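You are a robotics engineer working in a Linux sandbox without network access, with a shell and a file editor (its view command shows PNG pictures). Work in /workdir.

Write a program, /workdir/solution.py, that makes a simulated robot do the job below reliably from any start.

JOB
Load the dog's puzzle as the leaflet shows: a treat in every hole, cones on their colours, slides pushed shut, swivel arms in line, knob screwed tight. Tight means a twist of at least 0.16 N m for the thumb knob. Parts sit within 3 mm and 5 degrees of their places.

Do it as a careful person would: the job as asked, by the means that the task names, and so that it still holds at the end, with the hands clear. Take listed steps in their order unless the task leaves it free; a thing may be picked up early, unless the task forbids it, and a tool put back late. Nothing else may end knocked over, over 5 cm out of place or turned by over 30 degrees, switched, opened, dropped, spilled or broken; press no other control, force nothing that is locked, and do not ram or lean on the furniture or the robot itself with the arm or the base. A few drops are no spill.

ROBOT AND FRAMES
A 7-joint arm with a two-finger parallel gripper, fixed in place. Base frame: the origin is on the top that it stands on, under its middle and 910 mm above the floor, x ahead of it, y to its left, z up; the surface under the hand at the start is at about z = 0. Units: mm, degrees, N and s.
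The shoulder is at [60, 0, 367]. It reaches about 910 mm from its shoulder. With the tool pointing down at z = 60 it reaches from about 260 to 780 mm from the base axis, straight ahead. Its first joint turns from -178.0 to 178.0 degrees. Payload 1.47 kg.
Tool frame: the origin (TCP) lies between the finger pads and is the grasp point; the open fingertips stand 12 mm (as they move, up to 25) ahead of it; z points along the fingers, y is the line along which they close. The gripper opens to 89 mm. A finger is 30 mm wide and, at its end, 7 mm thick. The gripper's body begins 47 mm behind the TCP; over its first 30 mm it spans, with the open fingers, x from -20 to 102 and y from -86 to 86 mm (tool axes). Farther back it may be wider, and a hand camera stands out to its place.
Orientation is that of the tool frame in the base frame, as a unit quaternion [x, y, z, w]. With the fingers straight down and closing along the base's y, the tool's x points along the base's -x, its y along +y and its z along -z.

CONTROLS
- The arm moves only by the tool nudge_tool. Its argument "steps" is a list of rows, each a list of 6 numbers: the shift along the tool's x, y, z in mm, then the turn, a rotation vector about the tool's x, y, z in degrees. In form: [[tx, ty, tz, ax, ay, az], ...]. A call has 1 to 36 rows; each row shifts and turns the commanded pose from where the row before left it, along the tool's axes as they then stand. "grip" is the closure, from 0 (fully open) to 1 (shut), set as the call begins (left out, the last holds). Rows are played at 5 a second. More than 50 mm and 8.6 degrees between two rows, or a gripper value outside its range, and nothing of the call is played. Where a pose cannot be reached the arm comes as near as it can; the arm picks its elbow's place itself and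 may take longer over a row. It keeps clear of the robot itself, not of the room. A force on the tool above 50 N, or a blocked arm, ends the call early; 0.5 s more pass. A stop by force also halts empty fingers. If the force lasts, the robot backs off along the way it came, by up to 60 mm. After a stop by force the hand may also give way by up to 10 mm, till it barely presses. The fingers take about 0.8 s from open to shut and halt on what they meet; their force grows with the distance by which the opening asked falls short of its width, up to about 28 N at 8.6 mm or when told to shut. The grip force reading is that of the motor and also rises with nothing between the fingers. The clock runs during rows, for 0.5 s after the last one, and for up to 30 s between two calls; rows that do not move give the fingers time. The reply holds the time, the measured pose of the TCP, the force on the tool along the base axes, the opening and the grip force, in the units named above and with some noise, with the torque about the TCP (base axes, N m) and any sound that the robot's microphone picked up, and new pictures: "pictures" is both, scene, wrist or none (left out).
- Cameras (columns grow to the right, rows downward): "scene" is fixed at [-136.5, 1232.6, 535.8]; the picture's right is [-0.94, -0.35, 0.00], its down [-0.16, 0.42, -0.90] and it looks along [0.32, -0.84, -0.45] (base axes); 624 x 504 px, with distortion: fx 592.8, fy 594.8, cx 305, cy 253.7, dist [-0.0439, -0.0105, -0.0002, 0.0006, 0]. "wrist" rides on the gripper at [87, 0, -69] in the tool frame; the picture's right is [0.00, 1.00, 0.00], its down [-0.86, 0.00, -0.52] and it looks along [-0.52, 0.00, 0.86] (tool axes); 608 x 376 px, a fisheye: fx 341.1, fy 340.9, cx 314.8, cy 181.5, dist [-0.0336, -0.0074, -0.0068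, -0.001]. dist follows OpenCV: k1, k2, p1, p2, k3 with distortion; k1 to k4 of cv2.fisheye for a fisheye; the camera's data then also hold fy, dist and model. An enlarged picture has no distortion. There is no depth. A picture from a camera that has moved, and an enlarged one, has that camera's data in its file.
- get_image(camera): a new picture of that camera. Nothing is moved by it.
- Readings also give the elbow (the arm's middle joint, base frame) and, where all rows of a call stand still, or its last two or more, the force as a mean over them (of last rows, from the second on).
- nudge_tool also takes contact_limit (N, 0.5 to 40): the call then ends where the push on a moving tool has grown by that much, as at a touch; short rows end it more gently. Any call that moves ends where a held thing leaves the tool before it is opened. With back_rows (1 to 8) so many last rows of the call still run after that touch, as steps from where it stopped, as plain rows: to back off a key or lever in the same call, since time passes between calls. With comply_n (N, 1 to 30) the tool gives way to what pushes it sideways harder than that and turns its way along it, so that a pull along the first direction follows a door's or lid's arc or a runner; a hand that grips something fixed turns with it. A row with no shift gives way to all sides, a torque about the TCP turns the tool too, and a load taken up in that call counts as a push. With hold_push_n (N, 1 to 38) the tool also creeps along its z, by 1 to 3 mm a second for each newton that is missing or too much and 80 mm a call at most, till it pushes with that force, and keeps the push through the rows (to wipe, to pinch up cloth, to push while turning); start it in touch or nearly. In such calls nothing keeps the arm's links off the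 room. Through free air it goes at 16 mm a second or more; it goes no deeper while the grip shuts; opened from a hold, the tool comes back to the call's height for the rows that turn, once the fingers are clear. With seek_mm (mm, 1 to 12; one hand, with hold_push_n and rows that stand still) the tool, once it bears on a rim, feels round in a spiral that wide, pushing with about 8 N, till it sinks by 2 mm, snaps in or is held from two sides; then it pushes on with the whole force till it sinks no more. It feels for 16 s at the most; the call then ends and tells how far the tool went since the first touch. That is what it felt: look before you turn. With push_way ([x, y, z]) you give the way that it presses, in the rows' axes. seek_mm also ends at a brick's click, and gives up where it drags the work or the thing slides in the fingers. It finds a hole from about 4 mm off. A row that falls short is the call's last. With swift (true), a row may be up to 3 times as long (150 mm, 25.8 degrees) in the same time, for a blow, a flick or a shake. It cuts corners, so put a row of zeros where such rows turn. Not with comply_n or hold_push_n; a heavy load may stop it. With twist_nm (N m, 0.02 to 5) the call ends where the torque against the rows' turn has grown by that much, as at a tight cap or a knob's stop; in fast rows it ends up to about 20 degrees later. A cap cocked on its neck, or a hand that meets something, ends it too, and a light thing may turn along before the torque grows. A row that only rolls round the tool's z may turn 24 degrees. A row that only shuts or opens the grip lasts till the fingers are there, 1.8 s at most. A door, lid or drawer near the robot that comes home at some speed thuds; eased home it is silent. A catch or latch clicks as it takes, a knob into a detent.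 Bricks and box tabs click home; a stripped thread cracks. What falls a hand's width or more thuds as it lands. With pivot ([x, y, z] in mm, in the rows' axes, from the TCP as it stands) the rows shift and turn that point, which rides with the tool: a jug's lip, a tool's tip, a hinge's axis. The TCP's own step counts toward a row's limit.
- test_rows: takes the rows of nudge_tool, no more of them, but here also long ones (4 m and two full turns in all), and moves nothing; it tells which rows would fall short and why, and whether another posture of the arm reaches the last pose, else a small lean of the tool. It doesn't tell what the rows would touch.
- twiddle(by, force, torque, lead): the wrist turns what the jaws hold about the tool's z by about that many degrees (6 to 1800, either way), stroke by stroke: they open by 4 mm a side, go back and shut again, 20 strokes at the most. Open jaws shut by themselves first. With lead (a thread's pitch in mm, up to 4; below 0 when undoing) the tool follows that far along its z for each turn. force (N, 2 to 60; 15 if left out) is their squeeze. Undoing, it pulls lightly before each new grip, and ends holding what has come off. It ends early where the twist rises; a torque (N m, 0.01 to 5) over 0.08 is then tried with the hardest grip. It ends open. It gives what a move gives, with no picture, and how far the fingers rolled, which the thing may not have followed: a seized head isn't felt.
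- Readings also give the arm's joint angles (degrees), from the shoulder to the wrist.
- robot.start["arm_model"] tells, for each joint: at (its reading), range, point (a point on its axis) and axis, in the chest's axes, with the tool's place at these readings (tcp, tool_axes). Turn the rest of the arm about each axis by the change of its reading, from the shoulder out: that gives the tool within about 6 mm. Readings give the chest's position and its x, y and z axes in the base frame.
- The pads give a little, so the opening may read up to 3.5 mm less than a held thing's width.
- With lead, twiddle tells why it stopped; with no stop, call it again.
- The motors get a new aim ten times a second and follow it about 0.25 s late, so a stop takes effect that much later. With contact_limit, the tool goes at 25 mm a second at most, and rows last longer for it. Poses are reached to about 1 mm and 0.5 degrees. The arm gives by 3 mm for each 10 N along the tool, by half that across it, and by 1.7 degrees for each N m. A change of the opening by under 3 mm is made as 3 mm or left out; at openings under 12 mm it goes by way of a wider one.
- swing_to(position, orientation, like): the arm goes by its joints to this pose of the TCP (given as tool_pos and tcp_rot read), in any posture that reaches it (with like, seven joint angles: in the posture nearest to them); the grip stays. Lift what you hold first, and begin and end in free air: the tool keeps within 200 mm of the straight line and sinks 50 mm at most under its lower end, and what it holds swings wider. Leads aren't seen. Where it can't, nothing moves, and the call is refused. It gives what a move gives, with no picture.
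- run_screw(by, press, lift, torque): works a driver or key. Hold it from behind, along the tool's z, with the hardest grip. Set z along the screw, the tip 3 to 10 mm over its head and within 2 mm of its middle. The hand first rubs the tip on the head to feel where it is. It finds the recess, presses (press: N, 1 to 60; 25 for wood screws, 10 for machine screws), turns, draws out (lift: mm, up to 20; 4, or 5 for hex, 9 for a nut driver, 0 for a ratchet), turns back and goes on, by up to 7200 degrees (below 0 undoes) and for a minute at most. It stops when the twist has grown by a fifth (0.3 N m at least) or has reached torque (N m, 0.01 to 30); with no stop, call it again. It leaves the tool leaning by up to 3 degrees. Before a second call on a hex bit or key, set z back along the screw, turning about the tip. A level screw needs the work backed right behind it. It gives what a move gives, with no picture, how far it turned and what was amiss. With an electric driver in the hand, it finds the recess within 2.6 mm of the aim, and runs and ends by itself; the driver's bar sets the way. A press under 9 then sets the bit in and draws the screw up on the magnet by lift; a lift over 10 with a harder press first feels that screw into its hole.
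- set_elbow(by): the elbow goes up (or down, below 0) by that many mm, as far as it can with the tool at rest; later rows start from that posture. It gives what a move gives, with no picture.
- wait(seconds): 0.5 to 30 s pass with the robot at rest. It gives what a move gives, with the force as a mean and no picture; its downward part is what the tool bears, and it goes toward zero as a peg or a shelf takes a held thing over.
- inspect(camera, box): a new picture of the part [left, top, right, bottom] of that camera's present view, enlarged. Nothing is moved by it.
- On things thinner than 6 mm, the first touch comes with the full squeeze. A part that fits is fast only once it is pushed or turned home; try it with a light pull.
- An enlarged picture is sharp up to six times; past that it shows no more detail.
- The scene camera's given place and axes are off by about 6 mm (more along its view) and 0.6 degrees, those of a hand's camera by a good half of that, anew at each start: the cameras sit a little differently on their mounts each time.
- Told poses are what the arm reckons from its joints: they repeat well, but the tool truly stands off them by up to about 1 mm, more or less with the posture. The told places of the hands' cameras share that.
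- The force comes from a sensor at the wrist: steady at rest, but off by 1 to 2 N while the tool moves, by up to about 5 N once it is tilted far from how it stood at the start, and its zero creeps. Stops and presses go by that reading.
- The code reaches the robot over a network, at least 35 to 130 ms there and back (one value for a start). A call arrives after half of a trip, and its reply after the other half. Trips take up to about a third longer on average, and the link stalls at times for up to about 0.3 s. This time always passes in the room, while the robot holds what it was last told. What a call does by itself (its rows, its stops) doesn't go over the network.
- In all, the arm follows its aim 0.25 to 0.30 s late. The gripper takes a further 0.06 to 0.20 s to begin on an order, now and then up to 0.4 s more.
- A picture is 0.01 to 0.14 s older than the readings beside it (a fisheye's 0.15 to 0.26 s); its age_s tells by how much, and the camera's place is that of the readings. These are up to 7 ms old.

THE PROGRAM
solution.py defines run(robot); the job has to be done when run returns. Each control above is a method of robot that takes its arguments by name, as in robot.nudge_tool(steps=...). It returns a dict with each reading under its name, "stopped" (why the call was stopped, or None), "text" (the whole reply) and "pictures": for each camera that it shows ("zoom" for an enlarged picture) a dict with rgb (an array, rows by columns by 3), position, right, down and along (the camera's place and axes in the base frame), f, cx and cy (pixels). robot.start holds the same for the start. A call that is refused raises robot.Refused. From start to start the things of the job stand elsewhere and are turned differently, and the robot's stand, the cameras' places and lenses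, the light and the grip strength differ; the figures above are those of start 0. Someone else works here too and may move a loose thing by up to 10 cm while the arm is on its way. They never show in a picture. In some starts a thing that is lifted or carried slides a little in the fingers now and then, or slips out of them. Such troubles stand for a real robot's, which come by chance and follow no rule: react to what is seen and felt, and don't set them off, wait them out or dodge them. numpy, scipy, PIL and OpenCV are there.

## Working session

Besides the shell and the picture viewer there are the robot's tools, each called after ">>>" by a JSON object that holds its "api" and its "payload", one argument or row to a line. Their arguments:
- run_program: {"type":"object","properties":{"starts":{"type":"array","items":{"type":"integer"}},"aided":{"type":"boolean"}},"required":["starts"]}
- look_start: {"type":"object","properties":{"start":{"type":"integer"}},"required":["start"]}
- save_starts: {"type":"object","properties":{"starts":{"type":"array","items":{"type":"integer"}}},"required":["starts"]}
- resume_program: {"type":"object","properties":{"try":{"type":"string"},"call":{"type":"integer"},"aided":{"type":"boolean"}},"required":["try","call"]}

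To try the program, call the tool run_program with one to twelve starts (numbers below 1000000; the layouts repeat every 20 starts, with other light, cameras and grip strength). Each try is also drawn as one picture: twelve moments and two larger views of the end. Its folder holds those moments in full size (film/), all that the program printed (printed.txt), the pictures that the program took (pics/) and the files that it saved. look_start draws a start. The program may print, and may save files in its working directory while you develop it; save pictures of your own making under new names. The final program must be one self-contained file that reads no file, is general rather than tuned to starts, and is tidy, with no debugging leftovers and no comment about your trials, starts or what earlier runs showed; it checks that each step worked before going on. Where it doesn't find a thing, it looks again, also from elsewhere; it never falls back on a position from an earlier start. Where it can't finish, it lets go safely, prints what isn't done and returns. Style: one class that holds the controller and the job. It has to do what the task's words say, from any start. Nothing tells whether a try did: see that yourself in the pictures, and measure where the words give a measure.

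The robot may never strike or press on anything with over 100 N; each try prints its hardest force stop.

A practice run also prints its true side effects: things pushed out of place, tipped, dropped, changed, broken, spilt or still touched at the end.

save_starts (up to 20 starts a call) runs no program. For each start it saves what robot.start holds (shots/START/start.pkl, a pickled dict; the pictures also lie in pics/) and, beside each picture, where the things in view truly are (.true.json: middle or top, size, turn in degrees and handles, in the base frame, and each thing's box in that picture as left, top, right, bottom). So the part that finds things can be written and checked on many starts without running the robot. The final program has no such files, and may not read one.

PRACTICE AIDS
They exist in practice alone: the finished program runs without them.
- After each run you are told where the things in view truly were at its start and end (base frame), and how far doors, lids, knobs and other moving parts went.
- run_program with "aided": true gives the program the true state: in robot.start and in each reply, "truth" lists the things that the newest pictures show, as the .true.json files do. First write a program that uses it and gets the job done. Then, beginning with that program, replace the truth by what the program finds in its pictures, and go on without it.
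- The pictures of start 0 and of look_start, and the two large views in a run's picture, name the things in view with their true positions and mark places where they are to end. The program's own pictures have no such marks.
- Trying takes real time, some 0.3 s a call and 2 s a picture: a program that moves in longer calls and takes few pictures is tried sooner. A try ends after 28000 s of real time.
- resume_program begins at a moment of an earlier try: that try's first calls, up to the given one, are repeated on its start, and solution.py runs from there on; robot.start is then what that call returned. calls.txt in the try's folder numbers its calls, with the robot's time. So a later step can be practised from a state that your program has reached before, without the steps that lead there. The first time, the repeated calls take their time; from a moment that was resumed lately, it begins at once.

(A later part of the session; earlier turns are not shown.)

>>> {"api": "resume_program", "payload": {
  "try": "047_start125",
  "call": 77
}}

```text
start 125: the program ran to its end; ended at 483 s after 361 calls; force stops 0; side effects: none; picture: runs/055_start125/film.png
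truly, at the start (base frame, mm): dog puzzle base middle [270.0, 185.0, 52.0], turned -90.0 degrees; dog treat middle [93.0, 241.0, 8.0], turned -66.0 degrees; dog treat middle [262.0, 372.0, 8.0], turned 83.0 degrees; dog treat middle [94.0, 398.0, 8.0], turned -9.0 degrees; dog treat middle [514.0, 565.0, 8.0], turned 28.0 degrees; dog treat middle [49.0, 617.0, 8.0], turned -50.0 degrees; dog treat middle [541.0, 660.0, 8.0], turned -6.0 degrees; dog treat middle [445.0, 352.0, 8.0], turned 16.0 degrees; dog treat middle [307.0, 723.0, 11.0], turned -3.0 degrees; dog treat middle [349.0, 385.0, 8.0], turned -146.0 degrees; dog treat middle [199.0, 408.0, 8.0], turned -101.0 degrees; red cone middle [230.0, 636.0, 35.0], turned -74.0 degrees; yellow cone middle [292.0, 546.0, 35.0], turned 87.0 degrees; green cone middle [21.0, 516.0, 25.0], turned 21.0 degrees; blue cone middle [352.0, 613.0, 35.0], turned 40.0 degrees; slide cover middle [272.0, -231.0, 24.0], turned -71.0 degrees
truly, at the end (base frame, mm): dog puzzle base middle [270.0, 185.0, 52.0], turned -90.0 degrees; dog treat middle [93.0, 241.0, 8.0], turned -66.0 degrees; dog treat middle [262.0, 372.0, 8.0], turned 83.0 degrees; dog treat middle [94.0, 398.0, 8.0], turned -9.0 degrees; dog treat middle [49.0, 617.0, 8.0], turned -50.0 degrees; dog treat middle [445.0, 352.0, 8.0], turned 16.0 degrees; dog treat middle [307.0, 723.0, 11.0], turned -3.0 degrees; dog treat middle [349.0, 385.0, 8.0], turned -146.0 degrees; dog treat middle [195.0, 413.0, 8.0], turned -111.0 degrees; red cone middle [230.0, 636.0, 35.0], turned -74.0 degrees; yellow cone middle [292.0, 546.0, 35.0], turned 87.0 degrees; green cone middle [21.0, 516.0, 25.0], turned 21.0 degrees; blue cone middle [352.0, 613.0, 35.0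], turned 40.0 degrees; slide cover middle [272.0, -231.0, 24.0], turned -71.0 degrees; slide cover middle [436.0, 137.0, 14.0], turned -150.0 degrees; swivel arm middle [234.0, -120.0, 22.0], turned -71.0 degrees
0>20.8:10/0 0>20.5:0/0 0>20.5:0/0 0>20.5:0/0 0>20.5:0/0 0>20.5:0/0 0>20.5:0/0 0>20.5:0/0 0>20.5:0/0 0>20.5:0/0 0>20.5:0/0 0>20.5:0/0 0>20.5:0/0 0>20.5:0/0 0>20.5:0/0 0>20.5:0/0 0>20.5:0/0 0>20.5:0/0 0>20.5:0/0 0>20.5:0/0 0>20.5:0/0 0>20.5:0/0 0>20.5:0/0 0>20.5:0/0 0>20.5:0/0 0>20.5:0/0 0>20.5:0/0 0>20.5:0/0 0>20.5:0/0 0>20.5:0/0 0>20.5:0/0 0>20.5:0/0 0>20.5:0/0 0>20.5:0/0 0>20.8:0/0 0>20.8:0/0 0>20.8:0/0 0>20.8:0/0 0>20.8:0/0 0>20.0:0/0 0>19.7:0/0 0>20.0:1/0 0>20.5:0/0 0>20.5:1/0 0>20.5:0/0 0>20.5:0/0 0>20.5:0/0 0>20.5:0/0 0>20.5:0/0 0>20.5:0/0 0>20.5:0/0 0>20.5:0/0 0>20.5:0/0 0>20.5:0/0 0>20.5:0/0 0>20.5:0/0 0>20.5:0/0 0>20.5:0/0 0>20.5:0/0 0>20.5:0/0
```

```bash
cd /workdir && ls && wc -l src/* && cat build.sh && ls runs | tail -5
```

```text
build.sh
c1.py
c2.py
cmp.py
dbg.py
e1.py
e10.py
e11.py
e12.py
e13.py
e14.py
e15.py
e16.py
e17.py
e18.py
e2.py
e3.py
e4.py
e5.py
e6.py
e7.py
e8.py
e9.py
ed.py
final.py
g1.py
g2.py
he6.pkl
he6b.pkl
he6c.pkl
kin.py
lib.py
m1.py
m2.py
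m3.py
meas.py
mk.sh
mkx.sh
mont.py
off.py
pics
refine.py
routes.pkl
runs
seatcol.pkl
shots
show.py
solution.py
src
src_013
src_018
src_019
src_028
src_037
src_040
src_041
src_041pre
src_047
src_052
start0
sum.py
t1.py
t10.py
t11.py
t12.py
t13.py
t14.py
t15.py
t16.py
t17.py
t18.py
t19.py
t2.py
t20.py
t21.py
t22.py
t23.py
t24.py
t25.py
t26.py
t27.py
t28.py
t29.py
t3.py
t30.py
t31.py
t32.py
t33.py
t34.py
t35.py
t36.py
t37.py
t38.py
t39.py
t4.py
t40.py
t41.py
t42.py
t43.py
t44.py
t45.py
t46.py
t47.py
t48.py
t5.py
t50.py
t51.py
t52.py
t53.py
t54.py
t55.py
t56.py
t57.py
t58.py
t59.py
t6.py
t60.py
t61.py
t7.py
t8.py
t9.py
truth.pkl
vis.py
x_full.py
x_res.py
x_seek.py
x_stress.py
x_study.py
x_survey.py
x_t.py
x_tmp.py
   263 src/a_head.py
   337 src/b_see.py
   352 src/c_move.py
   288 src/d_scene.py
   228 src/e_plan.py
   534 src/f_job.py
  2002 total
#!/bin/bash
# ./build.sh [experiment.py]: final.py = the program; solution.py = program + debug hooks (+ experiment); ./build.sh final: solution.py = program
cd /workdir; cat src/a_head.py src/c_move.py src/b_see.py src/d_scene.py $(ls src/[e-z]_*.py 2>/dev/null) > final.py
if [ "$1" = final ]; then cp final.py solution.py; else cat final.py dbg.py ${1:-x_full.py} > solution.py; fi
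python -c "import ast;ast.parse(open('solution.py').read())"
053_start137
053_start138
053_start139
054_start134
055_start125
```

```bash
cd /workdir && cp -r src/* src_052/ && cat src/a_head.py src/c_move.py
```

```text
"""Loads the dog's puzzle as its leaflet shows, guided by the wrist camera.

The robot surveys the counter, calibrates its camera on the puzzle's base and then
fetches part after part: it measures the part, plans a grasp that suits both the
pick and the seat, measures the part again in the fingers, seats it by touch and
looks whether it sits. Lengths are in mm, angles in degrees, poses are 4x4 matrices.
"""
from contextlib import suppress
from itertools import islice, product
from types import SimpleNamespace as Record

import cv2
import numpy as np
from scipy import ndimage
from scipy.spatial.transform import Rotation

X, Y, Z = np.eye(3)
COMPASS = np.array([(np.cos(angle), np.sin(angle), 0) for angle in np.radians(range(0, 360, 15))])


def shift(x=0.0, y=0.0, z=0.0):
    """Translations; the arguments broadcast."""
    offset = np.stack(np.broadcast_arrays(x, y, z), -1)
    pose = np.zeros(offset.shape[:-1] + (4, 4)) + np.eye(4)
    pose[..., :3, 3] = offset
    return pose


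def turn(axis, angle):
    """Rotations about a unit axis through the origin; the angle broadcasts."""
    cross = np.zeros((4, 4))
    cross[:3, :3] = np.cross(np.eye(3), axis)
    angle = np.radians(angle)[..., None, None]
    return np.eye(4) + np.sin(angle) * cross + (1 - np.cos(angle)) * (cross @ cross)


def step(vector):
    """The pose for a shift and a rotation vector, six numbers."""
    pose = shift(*vector[:3])
    pose[:3, :3] = Rotation.from_rotvec(vector[3:], degrees=True).as_matrix()
    return pose


def gap(start, end):
    """Shift and rotation vector from one pose to another, along the base axes."""
    spin = Rotation.from_matrix(end[..., :3, :3] @ start[..., :3, :3].swapaxes(-1, -2))
    return np.concatenate([end[..., :3, 3] - start[..., :3, 3], spin.as_rotvec(degrees=True)], -1)


def moved(pose, vector):
    """The pose after a shift and a turn about its own origin, along the base axes."""
    return shift(*pose[:3, 3]) @ step(vector) @ shift(*-pose[:3, 3]) @ pose


def between(start, end, length, angle):
    """The poses on the straight way to an end pose, at most that length and angle apart."""
    way = gap(start, end)
    count = int(max(norm(way[:3]) / length, norm(way[3:]) / angle)) + 1
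    return np.array([moved(start, way * index / count) for index in range(1, count + 1)])


def carry(pose, points):
    return points @ pose[..., :3, :3].swapaxes(-1, -2) + pose[..., None, :3, 3]


def norm(vectors):
    return np.linalg.norm(vectors, axis=-1)


def unit(vectors):
    return vectors / (norm(vectors)[..., None] + 1e-12)


def tilt(pose):
    """The angle between a pose's z axis and the vertical."""
    return np.degrees(np.arccos(np.clip(pose[..., 2, 2], -1, 1)))


def heading(vector):
    return np.degrees(np.arctan2(vector[..., 1], vector[..., 0]))


def dotted(starts, ends, left, right, sharp):
    """Points along edges, as rows: place, direction, both faces' normals, length, sharpness."""
    lengths = norm(ends - starts)
    counts = np.ceil(lengths / 4).astype(int)
    edge = np.repeat(np.arange(len(counts)), counts)
    along = np.concatenate([(np.arange(n) + 0.5) / n for n in counts])[:, None]
    run = (ends - starts)[edge]
    return np.c_[starts[edge] + along * run, unit(run), left[edge], right[edge],
                 lengths[edge] / counts[edge], sharp[edge]]


def solid(profile, core=(0, 0), at=(0, 0), sides=32):
    """A convex body: a profile of (radius, height) swept round a rectangle of half sizes core."""
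    radius, height = np.array(profile, float).T
    angle = (np.arange(sides) + 0.5) * 2 * np.pi / sides
    spoke = np.c_[np.cos(angle), np.sin(angle)]
    plan = at + np.sign(spoke) * core + radius[:, None, None] * spoke
    rings = np.dstack([plan, np.repeat(height[:, None], sides, 1)])
    out, up = np.r_[0, np.diff(height), 0][:, None], np.r_[-1, -np.diff(radius), 1][:, None]
    facing = angle + np.pi / sides
    faces = unit(np.dstack([out * np.cos(facing), out * np.sin(facing), up + 0 * facing]))
    starts = np.r_[rings, rings[:-1]].reshape(-1, 3)
    ends = np.r_[np.roll(rings, -1, 1), rings[1:]].reshape(-1, 3)
    left = np.r_[faces[:-1], np.roll(faces[1:-1], 1, 1)].reshape(-1, 3)
    right = np.r_[faces[1:], faces[1:-1]].reshape(-1, 3)
    normals = np.unique(faces.reshape(-1, 3).round(9), axis=0)
    corners = rings.reshape(-1, 3)
    return Record(corners=corners, normals=normals, offsets=(corners @ normals.T).max(0),
                  edges=dotted(starts, ends, left, right, (left * right).sum(1) < 0.75))


def block(x0, x1, y0, y1, z0, z1):
    return solid([(0, z0), (0, z1)], (abs(x1 - x0) / 2, abs(y1 - y0) / 2),
                 ((x0 + x1) / 2, (y0 + y1) / 2), 4)


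def mark(x, y, z, facing=1):
    """The edge points of a line through some points of a level face: a rim or a painted line."""
    points = np.stack(np.broadcast_arrays(x, y, z), -1)
    normals = np.tile(facing * Z, (len(points) - 1, 1))
    return dotted(points[:-1], points[1:], normals, normals, np.ones(len(normals)))


def circle(radius, x, y, z, facing=1):
    angle = np.linspace(0, 2 * np.pi, 33)
    return mark(x + radius * np.cos(angle), y + radius * np.sin(angle), z, facing)


def shape(solids, marks=(), seen_from=-1, **traits):
    """A thing made of convex bodies; its edges below the height seen_from are not used."""
    corners = np.vstack([body.corners for body in solids])
    edges = np.vstack([body.edges for body in solids] + list(marks))
    return Record(solids=solids, corners=corners, middle=(corners.min(0) + corners.max(0)) / 2,
                  edges=edges[edges[:, 2] > seen_from], **traits)


def part_model(solids, marks=(), round=True, squeeze=8, spins=(0,), aside=(0, 2.5, 5, 8, 11),
               span=0, lowest=-99, rests=(0,), rights=0, count=1, **traits):
    """A part, standing on z = 0, and how it may be held.

    width: between the pads, of which they are asked for squeeze less; side, span: the heights and
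    the half length where they can bear; spins: their directions; aside: how far they may be off its
    axis; lowest: the height that they must stay above; rests: the tilts in which it may be found;
    rights: the tilt from which it falls back on its foot; count: how many there are.
    """
    return shape(solids, marks, round=round, squeeze=squeeze, spins=spins, span=span, lowest=lowest,
                 aside=np.unique(np.r_[aside, np.negative(aside)]), rests=rests, rights=rights,
                 count=count, **traits)


def leant(model, lean):
    """The pose in which a part leans on the plane z = 0 with its middle over the origin."""
    pose = turn(Y, lean) @ shift(*-model.middle)
    return shift(z=-carry(pose, model.corners)[:, 2].min()) @ pose


def seat_for(kind, name, pose, rim, entries=None, fall=0):
    """A part's place: rim is the top of what it has to pass, fall how far it may be let fall.

    The entries are poses in which it is set down, to be pushed or screwed home from there.
    """
    entries = pose[None] if entries is None else entries
    return Record(kind=kind, name=name, pose=pose, rim=rim, entries=entries, fall=fall)


# The puzzle, in the frame of its base: x along the long side, y away from the channel.
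DECK, CHANNEL_Y, CHANNEL_FLOOR, POST_Y, POST_TOP = 34.0, -66.0, 26.0, 40.0, 104.2
RINGS = {'blue': (110, 5), 'green': (110, 70), 'yellow': (-110, 70), 'red': (-110, 5)}
SLAB = solid([(8.2, 0), (8.2, DECK)], (141.8, 96.8))
BASE = shape(
    [SLAB, solid([(4, DECK), (4, POST_TOP - 1), (3, POST_TOP)], at=(0, POST_Y), sides=16)]
    + [block(45.3 * i, 111.9 * i, CHANNEL_Y + 18.15 * j, CHANNEL_Y + 31.9 * j, DECK, DECK + 3.3)
       for i in (-1, 1) for j in (-1, 1)],
    [circle(radius, *place, DECK) for colour, place in RINGS.items()
     for radius in (21.7 if colour == 'yellow' else 22.75, 28.4)]
    + [mark((-42, 42), CHANNEL_Y + side, DECK) for side in (-23.5, 23.6)],
    seen_from=DECK - 0.1, round=False)
CHANNEL = block(-105, 105, CHANNEL_Y - 23, CHANNEL_Y + 23, 0, CHANNEL_FLOOR)
RECESSES = [solid([(21.7, 0), (21.7, 24)], at=place) for place in RINGS.values()]
JOINT = solid([(9.5, 56), (9.5, 58)], (51.8, 14.8), (0, POST_Y))    # of the arms, white on white
KNOB_TWIST, KNOB_LEAD = 0.25, 1.25      # N m, with a margin over the 0.16 asked for; mm a turn
BASE_TINT = np.array([1.42, 1.0, 0.42])  # of its wood, in linear light

PARTS = {
    'arm': part_model(
        [solid([(8.2, 0), (8.2, 23)], (51.8, 14.8))],
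        [circle(4.5, 0, 0, 23), circle(14.9, -36, 0, 23), circle(14.9, 36, 0, 23)],
        colour='white', round=False, width=46, side=(0, 23), span=48, aside=(0, 15, 30),
        rests=(0, 22), count=2),
    'lid': part_model(
        [solid([(8.2, 0), (8.2, 11.8)], (51.7, 14.8))], [circle(4.5, 0, 0, 11.8)],
        colour='brown', round=False, width=46, side=(0, 12), span=48, aside=(0, 15, 30),
        rests=(0, 22)),
    'slide': part_model(
        [solid([(4, 0), (4, 6.8)], (21, 19)), solid([(8, 6.8), (8, 26), (6, 28)])],
        colour='brown', round=False, width=16, squeeze=3.7, side=(7, 26), spins=range(0, 180, 30),
        aside=(0, 4, 8), lowest=9, rests=(0, 25, 50, 80, 125), rights=30, count=2),
    'treat': part_model(
        [solid([(9, 0), (11, 2), (11, 14), (9, 16)], sides=24)], [circle(5.15, 0, 0, 16)],
        colour='brown', width=22, squeeze=2.1, side=(2, 14), rests=(0, 38, 90), rights=28,
        count=10),
    'knob': part_model(
        [solid([(8.7, 0), (8.7, 5)]), solid([(8.7, 5), (14.7, 7), (14.7, 20), (11.75, 23)])],
        [circle(4.1, 0, 0, 0, -1)],
        colour='black', width=29.5, side=(7, 20), rests=(0, 60, 90, 180), rights=8),
    **{colour: part_model(
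        [solid([(19.6, 0), (21, 1.6), (21, 30), (11, 46), (6, 50)])], [circle(16.4, 0, 0, 0, -1)],
        colour=colour, width=42, squeeze=4, side=(2, 30), aside=(0, 4, 8, 12),
        rests=(0, 18, 90, 122), rights=15) for colour in RINGS},
}
OVAL_TREAT = Record(solids=PARTS['treat'].solids,       # a soft treat may keep the fingers' dent
                    edges=PARTS['treat'].edges * np.r_[1, 0.92, np.ones(12)])

# Weights of red, green and blue whose sum is positive on a part, but not on its empty seat.
TINTS = {'treat': (1, -2.15, 0), 'slide': (1, -1.65, 0), 'lid': (1, -1.55, 0), 'arm': (0, -1, 2),
         'knob': (-1, 1.4, 0), 'blue': (0, -1.5, 1), 'green': (-2, 1, 0), 'yellow': (0, 1, -7),
         'red': (1, -3, 0)}


def leaflet():
    """The seats, in the order in which the leaflet fills them."""
    sides = (('left', -1), ('right', 1))
    for colour, (x, y) in RINGS.items():
        yield seat_for('treat', f'treat under the {colour} cone', shift(x, y, 18.3), DECK, fall=20)
    for side, sign in sides:
        yield seat_for('treat', f'treat under the {side} slide', shift(sign * 80, CHANNEL_Y, 8),
                       CHANNEL_FLOOR, fall=28)
    for side, sign in sides:
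        yield seat_for('slide', f'{side} slide', shift(sign * 80.3, CHANNEL_Y, CHANNEL_FLOOR), DECK,
                       shift(sign * np.array([15, 0, -15]), CHANNEL_Y, CHANNEL_FLOOR))
    for colour, (x, y) in RINGS.items():
        yield seat_for(colour, f'{colour} cone', shift(x, y, 24), DECK)
    for tier, z in (('lower', DECK), ('upper', DECK + 23)):
        yield seat_for('arm', f'{tier} swivel arm', shift(0, POST_Y, z), POST_TOP)
        for side, sign in sides:
            yield seat_for('treat', f'{side} treat in the {tier} arm',
                           shift(sign * 36, POST_Y, z + 4.7), z + 23, fall=22)
    yield seat_for('lid', 'lid', shift(0, POST_Y, DECK + 46), POST_TOP)
    yield seat_for('knob', 'knob', shift(0, POST_Y, DECK + 58), POST_TOP,
                   shift(0, POST_Y, POST_TOP - 2)[None])


# The robot's own stand and its hand behind the fingers (tool frame).
POLE, POLE_CLEARANCE, REACH = (-110, 170), 125, 910
PLATE = block(-138, 138, -130, 216, 68.5, 102)
PLATE_AND_BELOW = block(-138, 138, -130, 216, -50, 102)
STAND = [solid([(107, 0), (107, 20)]), solid([(65, 100), (65, 430)], at=(60, 0)),
         solid([(45, 100), (45, 900)], at=POLE)]
PALM = [block(-20, 20, -52, 52, -77, -47), block(-37, 37, -50, 50, -150, -77),
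        block(74, 110, -14, 14, -98, -62), block(37, 74, -6, 6, -135, -85),
        block(-62, -37, -16, 16, -135, -95), block(-40, 40, -56, 56, -190, -150)]
FULL_OPENING, PLAY = 88.7, 8.0      # PLAY: how much wider than a part the fingers open
RUN_UP = 55.0                       # how far the hand comes in along its fingers under the plate
BLOCKED = 1e4                       # the cost of what can't be done
GOOD_FIT, FAIR_FIT = 0.8, 0.6       # shares of a model's edges found in the pictures
LEAST_OUTLINE = 50.0                # the length of edges that a picture must show for a full score
GRAZING = 0.2                       # the sine of the angle under which a face counts as edge-on
CREDIBLE = 1.35                     # the merit from which a sighting is taken for a real part
MAT_HEIGHT, PARTS_HEIGHT, CLUTTER_HEIGHT = 10.0, 70.0, 340.0
FLIP = np.diag([1.0, -1.0, -1.0, 1.0])
MAP_CORNER, MAP_SIZE = np.array([-450.0, -900.0]), np.array([1380, 1800])


class PuzzleLoader:
    """The controller and the job."""

    def __init__(self, robot):
        self.robot, self.state, self.at_rest = robot, robot.start, None
        self.aim = self.tool()              # the pose last commanded
        self.hand_eye = np.eye(4)           # correction of the camera's mount, in the tool frame
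        self.balance = np.ones(3, np.float32)
        self.counter_warmth = 0.03
        self.base = self.held = None
        self.loose, self.seated = [], []
        self.strays = set()                 # the kinds of which a part has gone astray
        self.tight = False                  # whether the knob has taken its twist
        self.leeway = 38.0                  # how far the base may yet be shifted
        self.balked = []                    # tool poses that proved to be out of reach
        self.ground = np.zeros(MAP_SIZE, np.uint8)
        self.elbow_room = np.full(MAP_SIZE // 2, 500, np.float32)   # distance to bulky things
        self.tabletop = self.in_view = self.in_the_open = self.support = self.heights = None
        self.lens = self.record(robot.start['pictures']['wrist'])
        model, chest = robot.start['arm_model'], shift(*robot.start['chest position'])
        chest[:3, :3] = np.transpose(robot.start['chest axes'])
        tcp = shift(*model['tcp'])
        tcp[:3, :3] = Rotation.from_matrix(np.transpose(model['tool_axes'])).as_matrix()
        self.arm = Record(at=np.array(model['at']), limits=np.transpose(model['range']),
                          points=carry(chest, np.array(model['point'])), tool=chest @ tcp,
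                          axes=unit(np.array(model['axis']) @ chest[:3, :3].T))
        self.shoulder = self.arm.points[0]
        self.redraw()

    # ---------------------------------------------------------------- the arm and the hand

    def tool(self):
        pose = shift(*self.state['tool_pos'])
        pose[:3, :3] = Rotation.from_quat(self.state['tcp_rot']).as_matrix()
< truncated lines 300-339 >
..., 1, 1, 3.5, 3.5, 3.5]
            levers = np.radians(np.cross(axes, now[:, None, :3, 3] - places))
            slope = np.dstack([levers, 3.5 * axes]) * freedom[:, None]
            damped = slope.swapaxes(1, 2) @ slope + 0.02 * np.eye(6)
            pull = np.linalg.solve(damped, error[..., None])
            change = freedom * (slope @ pull)[..., 0]
            change /= np.maximum(1, abs(change).max(1, keepdims=True) / 20)
            joints = np.clip(joints + change, low, high)
            if abs(change).max() < 0.02:
                break
        return joints, norm(error) < 1

    def line(self, goals, pace=40.0, **options):
        """Moves the tool straight to a pose or through several, pace mm a row; False if stopped."""
        poses = [self.aim]
        for goal in np.reshape(goals, (-1, 4, 4)):
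            poses += list(between(poses[-1], goal, pace, 6))
        while len(poses) > 1:
            rows = [gap(np.eye(4), np.linalg.inv(before) @ after).tolist()
                    for before, after in zip(poses, poses[1:37])]
            self.state = self.robot.nudge_tool(steps=rows, **options)
            poses = poses[len(rows):]
            self.aim = poses[0]
            if self.state['stopped'] or norm(gap(self.tool(), self.aim)) > 12:
                self.aim = self.tool()
                return False
        return True

    def feel(self, goal, pace=5.0, force=4.0):
        """A slow straight move that ends at the first touch; False if it did touch."""
        return self.line(goal, pace, contact_limit=force)

    def rise(self, height):
        return self.line(shift(z=height) @ self.aim, 15)

    def trim(self, goal):
        """Works off the arm's own positioning error."""
        for _ in range(3):
            error = gap(self.tool(), goal)
            if norm(error[:2]) < 0.25 and abs(error[2]) < 0.5 and norm(error[3:]) < 0.35:
                return
            self.feel(moved(self.aim, 0.8 * error))

    def open_to(self, opening):
        grip = float(np.clip(1 - opening / FULL_OPENING, 0, 1))
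        self.state = self.robot.nudge_tool(steps=[[0.0] * 6], grip=grip)
        self.settle()

    def legs(self, start, end):
        """The way between two (pose, posture) stops: straight if the hand hardly turns, or else
        by the joints. Each leg is either open or tight, and short enough to stay near the line."""
        (first, one), (last, other) = start, end
        straight = norm(gap(first, last)[3:]) < 15 and (abs(other - one)[[0, 2]] < (12, 30)).all()
        if straight:
            poses = between(first, last, 30, 4)
            joints = np.linspace(one, other, len(poses) + 1)[1:]
        else:
            joints = np.linspace(one, other, int(abs(other - one).max() / 5) + 5)[1:]
            poses = np.r_[self.forward(joints[:-1])[0], last[None]]
        rising = straight and unit((last - first)[:3, 3])[2] > 0.95
        hazard, tight = self.hazard(np.r_[first[None], poses], np.r_[one[None], joints], rising)
        tight = tight[1:] | tight[:-1]
        runs = np.split(np.arange(len(poses)), np.flatnonzero(np.diff(tight)) + 1)
        return [Record(poses=poses[part], posture=joints[part[-1]], straight=straight,
                       tight=tight[part[0]], cost=(hazard[1:] + 1.5 * tight)[part].sum())
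                for run in runs for part in np.array_split(run, np.ptp(joints[run, 0]) // 62 + 1)]

    def follow(self, leg):
        """Moves along a leg: briskly in the open, by touch where there is little room."""
        joints = np.linspace(self.state['joint angles'], leg.posture, 14)[1:-1]
        if not (leg.straight or leg.tight or self.hazard(self.forward(joints)[0], joints)[1].any()):
            goal = leg.poses[-1]
            with suppress(self.robot.Refused):
                self.state = self.robot.swing_to(
                    position=goal[:3, 3].tolist(), like=leg.posture.tolist(),
                    orientation=Rotation.from_matrix(goal[:3, :3]).as_quat().tolist())
                self.aim = self.tool() if self.state['stopped'] else goal
                return not self.state['stopped']
        trail = np.r_[self.aim[None], leg.poses]
        if self.line(leg.poses) if leg.straight and not leg.tight else self.feel(leg.poses, 30, 10):
            return True
        self.line(trail[max(norm(gap(self.aim, trail)).argmin() - 1, 0)], 5)
        return False

    def travel(self, goal):
        """Takes the hand to a pose through free air; False if it can't.

        The empty hand climbs over what is in the way; a load is rather carried low, round it.
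        """
        (end,), (reached,) = self.inverse(goal[None])
        if not reached:
            return False
        start, top = np.array(self.state['joint angles']), max(self.aim[2, 3], goal[2, 3])
        best, route, climb = np.inf, None, 12 if self.held else 6
        levels = np.minimum(top + np.arange(0, 360, 40), max(top, 440))
        for extra, level in enumerate([None, *levels]):
            out, home = [(self.aim, start)], [(goal, end)]
            if level is not None:
                out += self.above(self.aim, start, level)
                home[:0] = self.above(goal, end, level)
            for aside in (0, 70, -70, 140, -140, 210, -210) if self.held else (0,):
                cost = climb * extra + abs(aside) / 12
                if cost < best:
                    stops = out + self.beside(out[-1], home[0], aside) + home
                    legs = [leg for pair in zip(stops, stops[1:]) for leg in self.legs(*pair)]
                    cost += sum(leg.cost for leg in legs)
                    if cost < best:
                        best, route = cost, legs
        return all(self.follow(leg) for leg in route)

    def beside(self, start, end, aside):
        """A waypoint so far to the left of the middle between two stops, if it can be reached."""
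        if not aside:
            return []
        joints = (start[1] + end[1]) / 2
        pose = self.forward(joints[None])[0]
        pose[0, :3, 3] = (start[0] + end[0])[:3, 3] / 2
        pose = shift(*aside * unit(np.cross(Z, (end[0] - start[0])[:3, 3]))) @ pose
        postures, reached = self.inverse(pose, joints)
        return [(pose[0], postures[0])] * int(reached[0])

    def above(self, pose, joints, level):
        """A waypoint over a pose at the given level, moved toward mid reach if need be."""
        if level - pose[2, 3] < 15:
            return []
        radial = (pose[:3, 3] - self.shoulder) * [1, 1, 0]
        offsets = np.linspace(0, 1, 9)[:, None] * (430 * unit(radial) - radial)
        poses = shift(offsets[:, 0], offsets[:, 1], level - pose[2, 3]) @ pose
        postures, reached = self.inverse(poses, joints)
        reached &= self.cramped(postures) <= max(self.cramped(joints[None])[0], 5)
        return [(poses[index], postures[index]) for index in np.flatnonzero(reached)[:1]]

    # ---------------------------------------------------------------- keeping clear

    def likeliest(self, kind):
        """The most credible loose parts of a kind, as many as must still lie about."""
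        left = PARTS[kind].count - sum(seat.kind == kind for seat in self.seated)
        left -= bool(self.held and self.held.kind == kind)
        parts = [part for part in self.loose if part.kind == kind]
        return sorted(parts, key=lambda part: -part.merit)[:left]

    def seated_bodies(self, without=None):
        return [(self.base @ seat.pose, body) for seat in self.seated if seat is not without
                for body in PARTS[seat.kind].solids]

    def bodies(self, without=None):
        """The convex bodies of the base and the parts, each with its pose."""
        puzzle = self.base is not None and without is not BASE
        things = [(self.base, BASE)] * puzzle
        things += [(part.pose, model) for kind, model in PARTS.items()
                   for part in self.likeliest(kind) if part is not without]
        return (self.seated_bodies() * puzzle
                + [(pose, body) for pose, model in things for body in model.solids])

    def stamp(self, heights, pose, body, combine=np.maximum):
        """Enters the upper surface of a placed body in a height map."""
        cells = carry(pose, body.corners)[:, :2] - MAP_CORNER
        low, high = np.clip([cells.min(0), cells.max(0) + 2], 0, MAP_SIZE).astype(int)
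        patch = heights[low[0]:high[0], low[1]:high[1]]
        if patch.size:
            inside = self.footprint(body, pose, patch.shape, MAP_CORNER + low, 1)
            normals = body.normals @ pose[:3, :3].T
            upper = normals[:, 2] > 0.2
            spots = np.argwhere(inside) + low + MAP_CORNER - pose[:2, 3]
            tops = (body.offsets[upper] - spots @ normals[upper, :2].T) / normals[upper, 2]
            patch[inside] = combine(patch[inside], pose[2, 3] + tops.min(1))

    def redraw(self, without=None):
        """Draws the height maps: of what can bear a part, and of everything, with margins."""
        heights = self.ground.astype(np.float32)
        if self.base is not None and without is not BASE:
            self.stamp(heights, self.base, SLAB)
            for hollow in (CHANNEL, *RECESSES):
                self.stamp(heights, self.base, hollow, np.minimum)
        for seat in self.seated:
            if PARTS[seat.kind].span:
                self.stamp(heights, self.base @ seat.pose, PARTS[seat.kind].solids[0])
        self.support, self.heights = heights[::2, ::2].copy(), {}
        for pose, body in self.bodies(without) + [(np.eye(4), body) for body in STAND]:
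            if body is not SLAB:
                self.stamp(heights, pose, body)
        for margin, growth, thinning in ((0, 0, 1), (2, 2, 1), (6, 4, 2), (12, 3, 2), (22, 3, 1),
                                         (45, 5, 1)):
            heights = cv2.dilate(heights, self.disc(growth))[::thinning, ::thinning].copy()
            self.heights[margin] = heights

    @staticmethod
    def read(layer, points):
        """The values of a map, of any pitch, under some points."""
        cells = (points[..., :2] - MAP_CORNER) * (layer.shape / MAP_SIZE) + 0.5
        cells = np.clip(cells.astype(int), 0, np.subtract(layer.shape, 1))
        return layer[cells[..., 0], cells[..., 1]]

    def depth(self, margin, points):
        """How far the deepest of the points lies under the height map with that margin."""
        return (self.read(self.heights[margin], points) - points[..., 2]).max(-1)

    @staticmethod
    def clearance(points, box=PLATE_AND_BELOW):
        """How far the nearest of the points is from a box that stands along the base axes."""
        return norm(points - np.clip(points, box.corners.min(0), box.corners.max(0))).min(-1)

    def crowding(self, points, margin):
        """A cost for points that come within a margin of the bulky things on the counter."""
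        room = np.maximum(self.read(self.elbow_room, points), points[..., 2] - CLUTTER_HEIGHT)
        room = room.min(-1)
        return 0.4 * np.maximum(margin - room, 0) + 5 * np.maximum(margin - 22 - room, 0)

    @staticmethod
    def lattice(bodies, spacing, faces=1):
        """Points on the bodies' bounding boxes; each lies on at least so many faces."""
        points = []
        for body in bodies:
            low, high = body.corners.min(0), body.corners.max(0)
            ticks = map(np.linspace, low, high, np.ceil((high - low) / spacing).astype(int) + 1)
            box = np.stack(np.meshgrid(*ticks), -1).reshape(-1, 3)
            points.append(box[((box == low) | (box == high)).sum(1) >= faces])
        return np.vstack(points)

    def hand_points(self, opening):
        """Points on the fingers' ends, and on the rest of the hand."""
        fingers = self.fingers(opening)
        ends = [points for body in fingers[0:2] + fingers[4:6]
                for points in (body.corners, body.edges[:, :3])]
        return (np.vstack(ends),
                self.lattice(fingers[2:4] + fingers[6:8] + PALM, 19))

    def outer_points(self):
        """Points on the hand as it is and on its load, in the tool frame."""
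        points = list(self.hand_points(self.state['gripper_width']))
        if self.held:
            points += [carry(self.held.offset, body.edges[::3, :3])
                       for body in PARTS[self.held.kind].solids]
        return np.vstack(points)

    def slidings(self, points, farthest):
        """The level shifts that some points can make without meeting anything."""
        offsets = np.arange(4, farthest + 1, 4)[:, None] * COMPASS[:, None]
        swept = points + offsets[:, :, None]
        free = (self.depth(0, swept) < -1) & (self.clearance(swept, PLATE) > 1)
        return np.vstack([np.zeros(3), offsets[np.logical_and.accumulate(free, 1)]])

    def lift_off(self):
        """The first poses of a lift; they lead the load out from under the stand's plate."""
        points = carry(self.aim, self.outer_points())
        points = points[points[:, 2] < np.quantile(points[:, 2], 0.6)]
        for height in (4, 10, 16) if self.clearance(points) < 2.5 else ():
            offsets = self.slidings(points + height * Z, 60)
            offsets = offsets[self.clearance(points + offsets[:, None]) > 6]
            if len(offsets):
                raised = shift(z=height) @ self.aim
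                return [raised, shift(*offsets[norm(offsets).argmin()]) @ raised]
        return [shift(z=10) @ self.aim]

    def cramped(self, joints):
        """A cost for postures that twist the wrist or bring the links near the room or the pole."""
        places = self.forward(joints)[1][:, :, None]
        share = np.linspace(0, 1, 5)[:, None]
        upper, fore, wrist = (places[:, a] + share * (places[:, b] - places[:, a])
                              for a, b in ((1, 3), (3, 5), (5, 6)))
        links = np.concatenate([fore[:, 2:], wrist], 1)
        pole = norm(np.concatenate([upper, fore], 1)[..., :2] - POLE).min(1)
        return (5 * np.maximum(POLE_CLEARANCE - pole, 0) + self.crowding(links, 70)
                + 0.5 * np.maximum(self.depth(45, links) + 45, 0)
                + np.maximum(50 - self.clearance(links), 0)
                + np.maximum(abs(joints[:, 4]) - 70, 0) / 5)

    def hazard(self, poses, joints, rising=False):
        """A cost for poses in which the hand, its load or the arm pass things closely,
        and in which of them there is too little room to move fast."""
        points = carry(poses, self.outer_points())
        plate = self.clearance(points)
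        cost = (np.clip(self.depth(22, points) + 20, 0, 20) + self.crowding(points, 30)
                + 10 * np.clip(self.depth(6, points) + 5, 0, 40) + self.cramped(joints)
                + np.maximum(22 - plate, 0) + 50 * np.maximum(6 - plate, 0))
        low = (self.depth(45, points) > -12) | (points[..., 2].min(-1) < PARTS_HEIGHT)
        return cost, (self.crowding(points, 50) > 0) | ((low | (plate < 30)) & (not rising))
```

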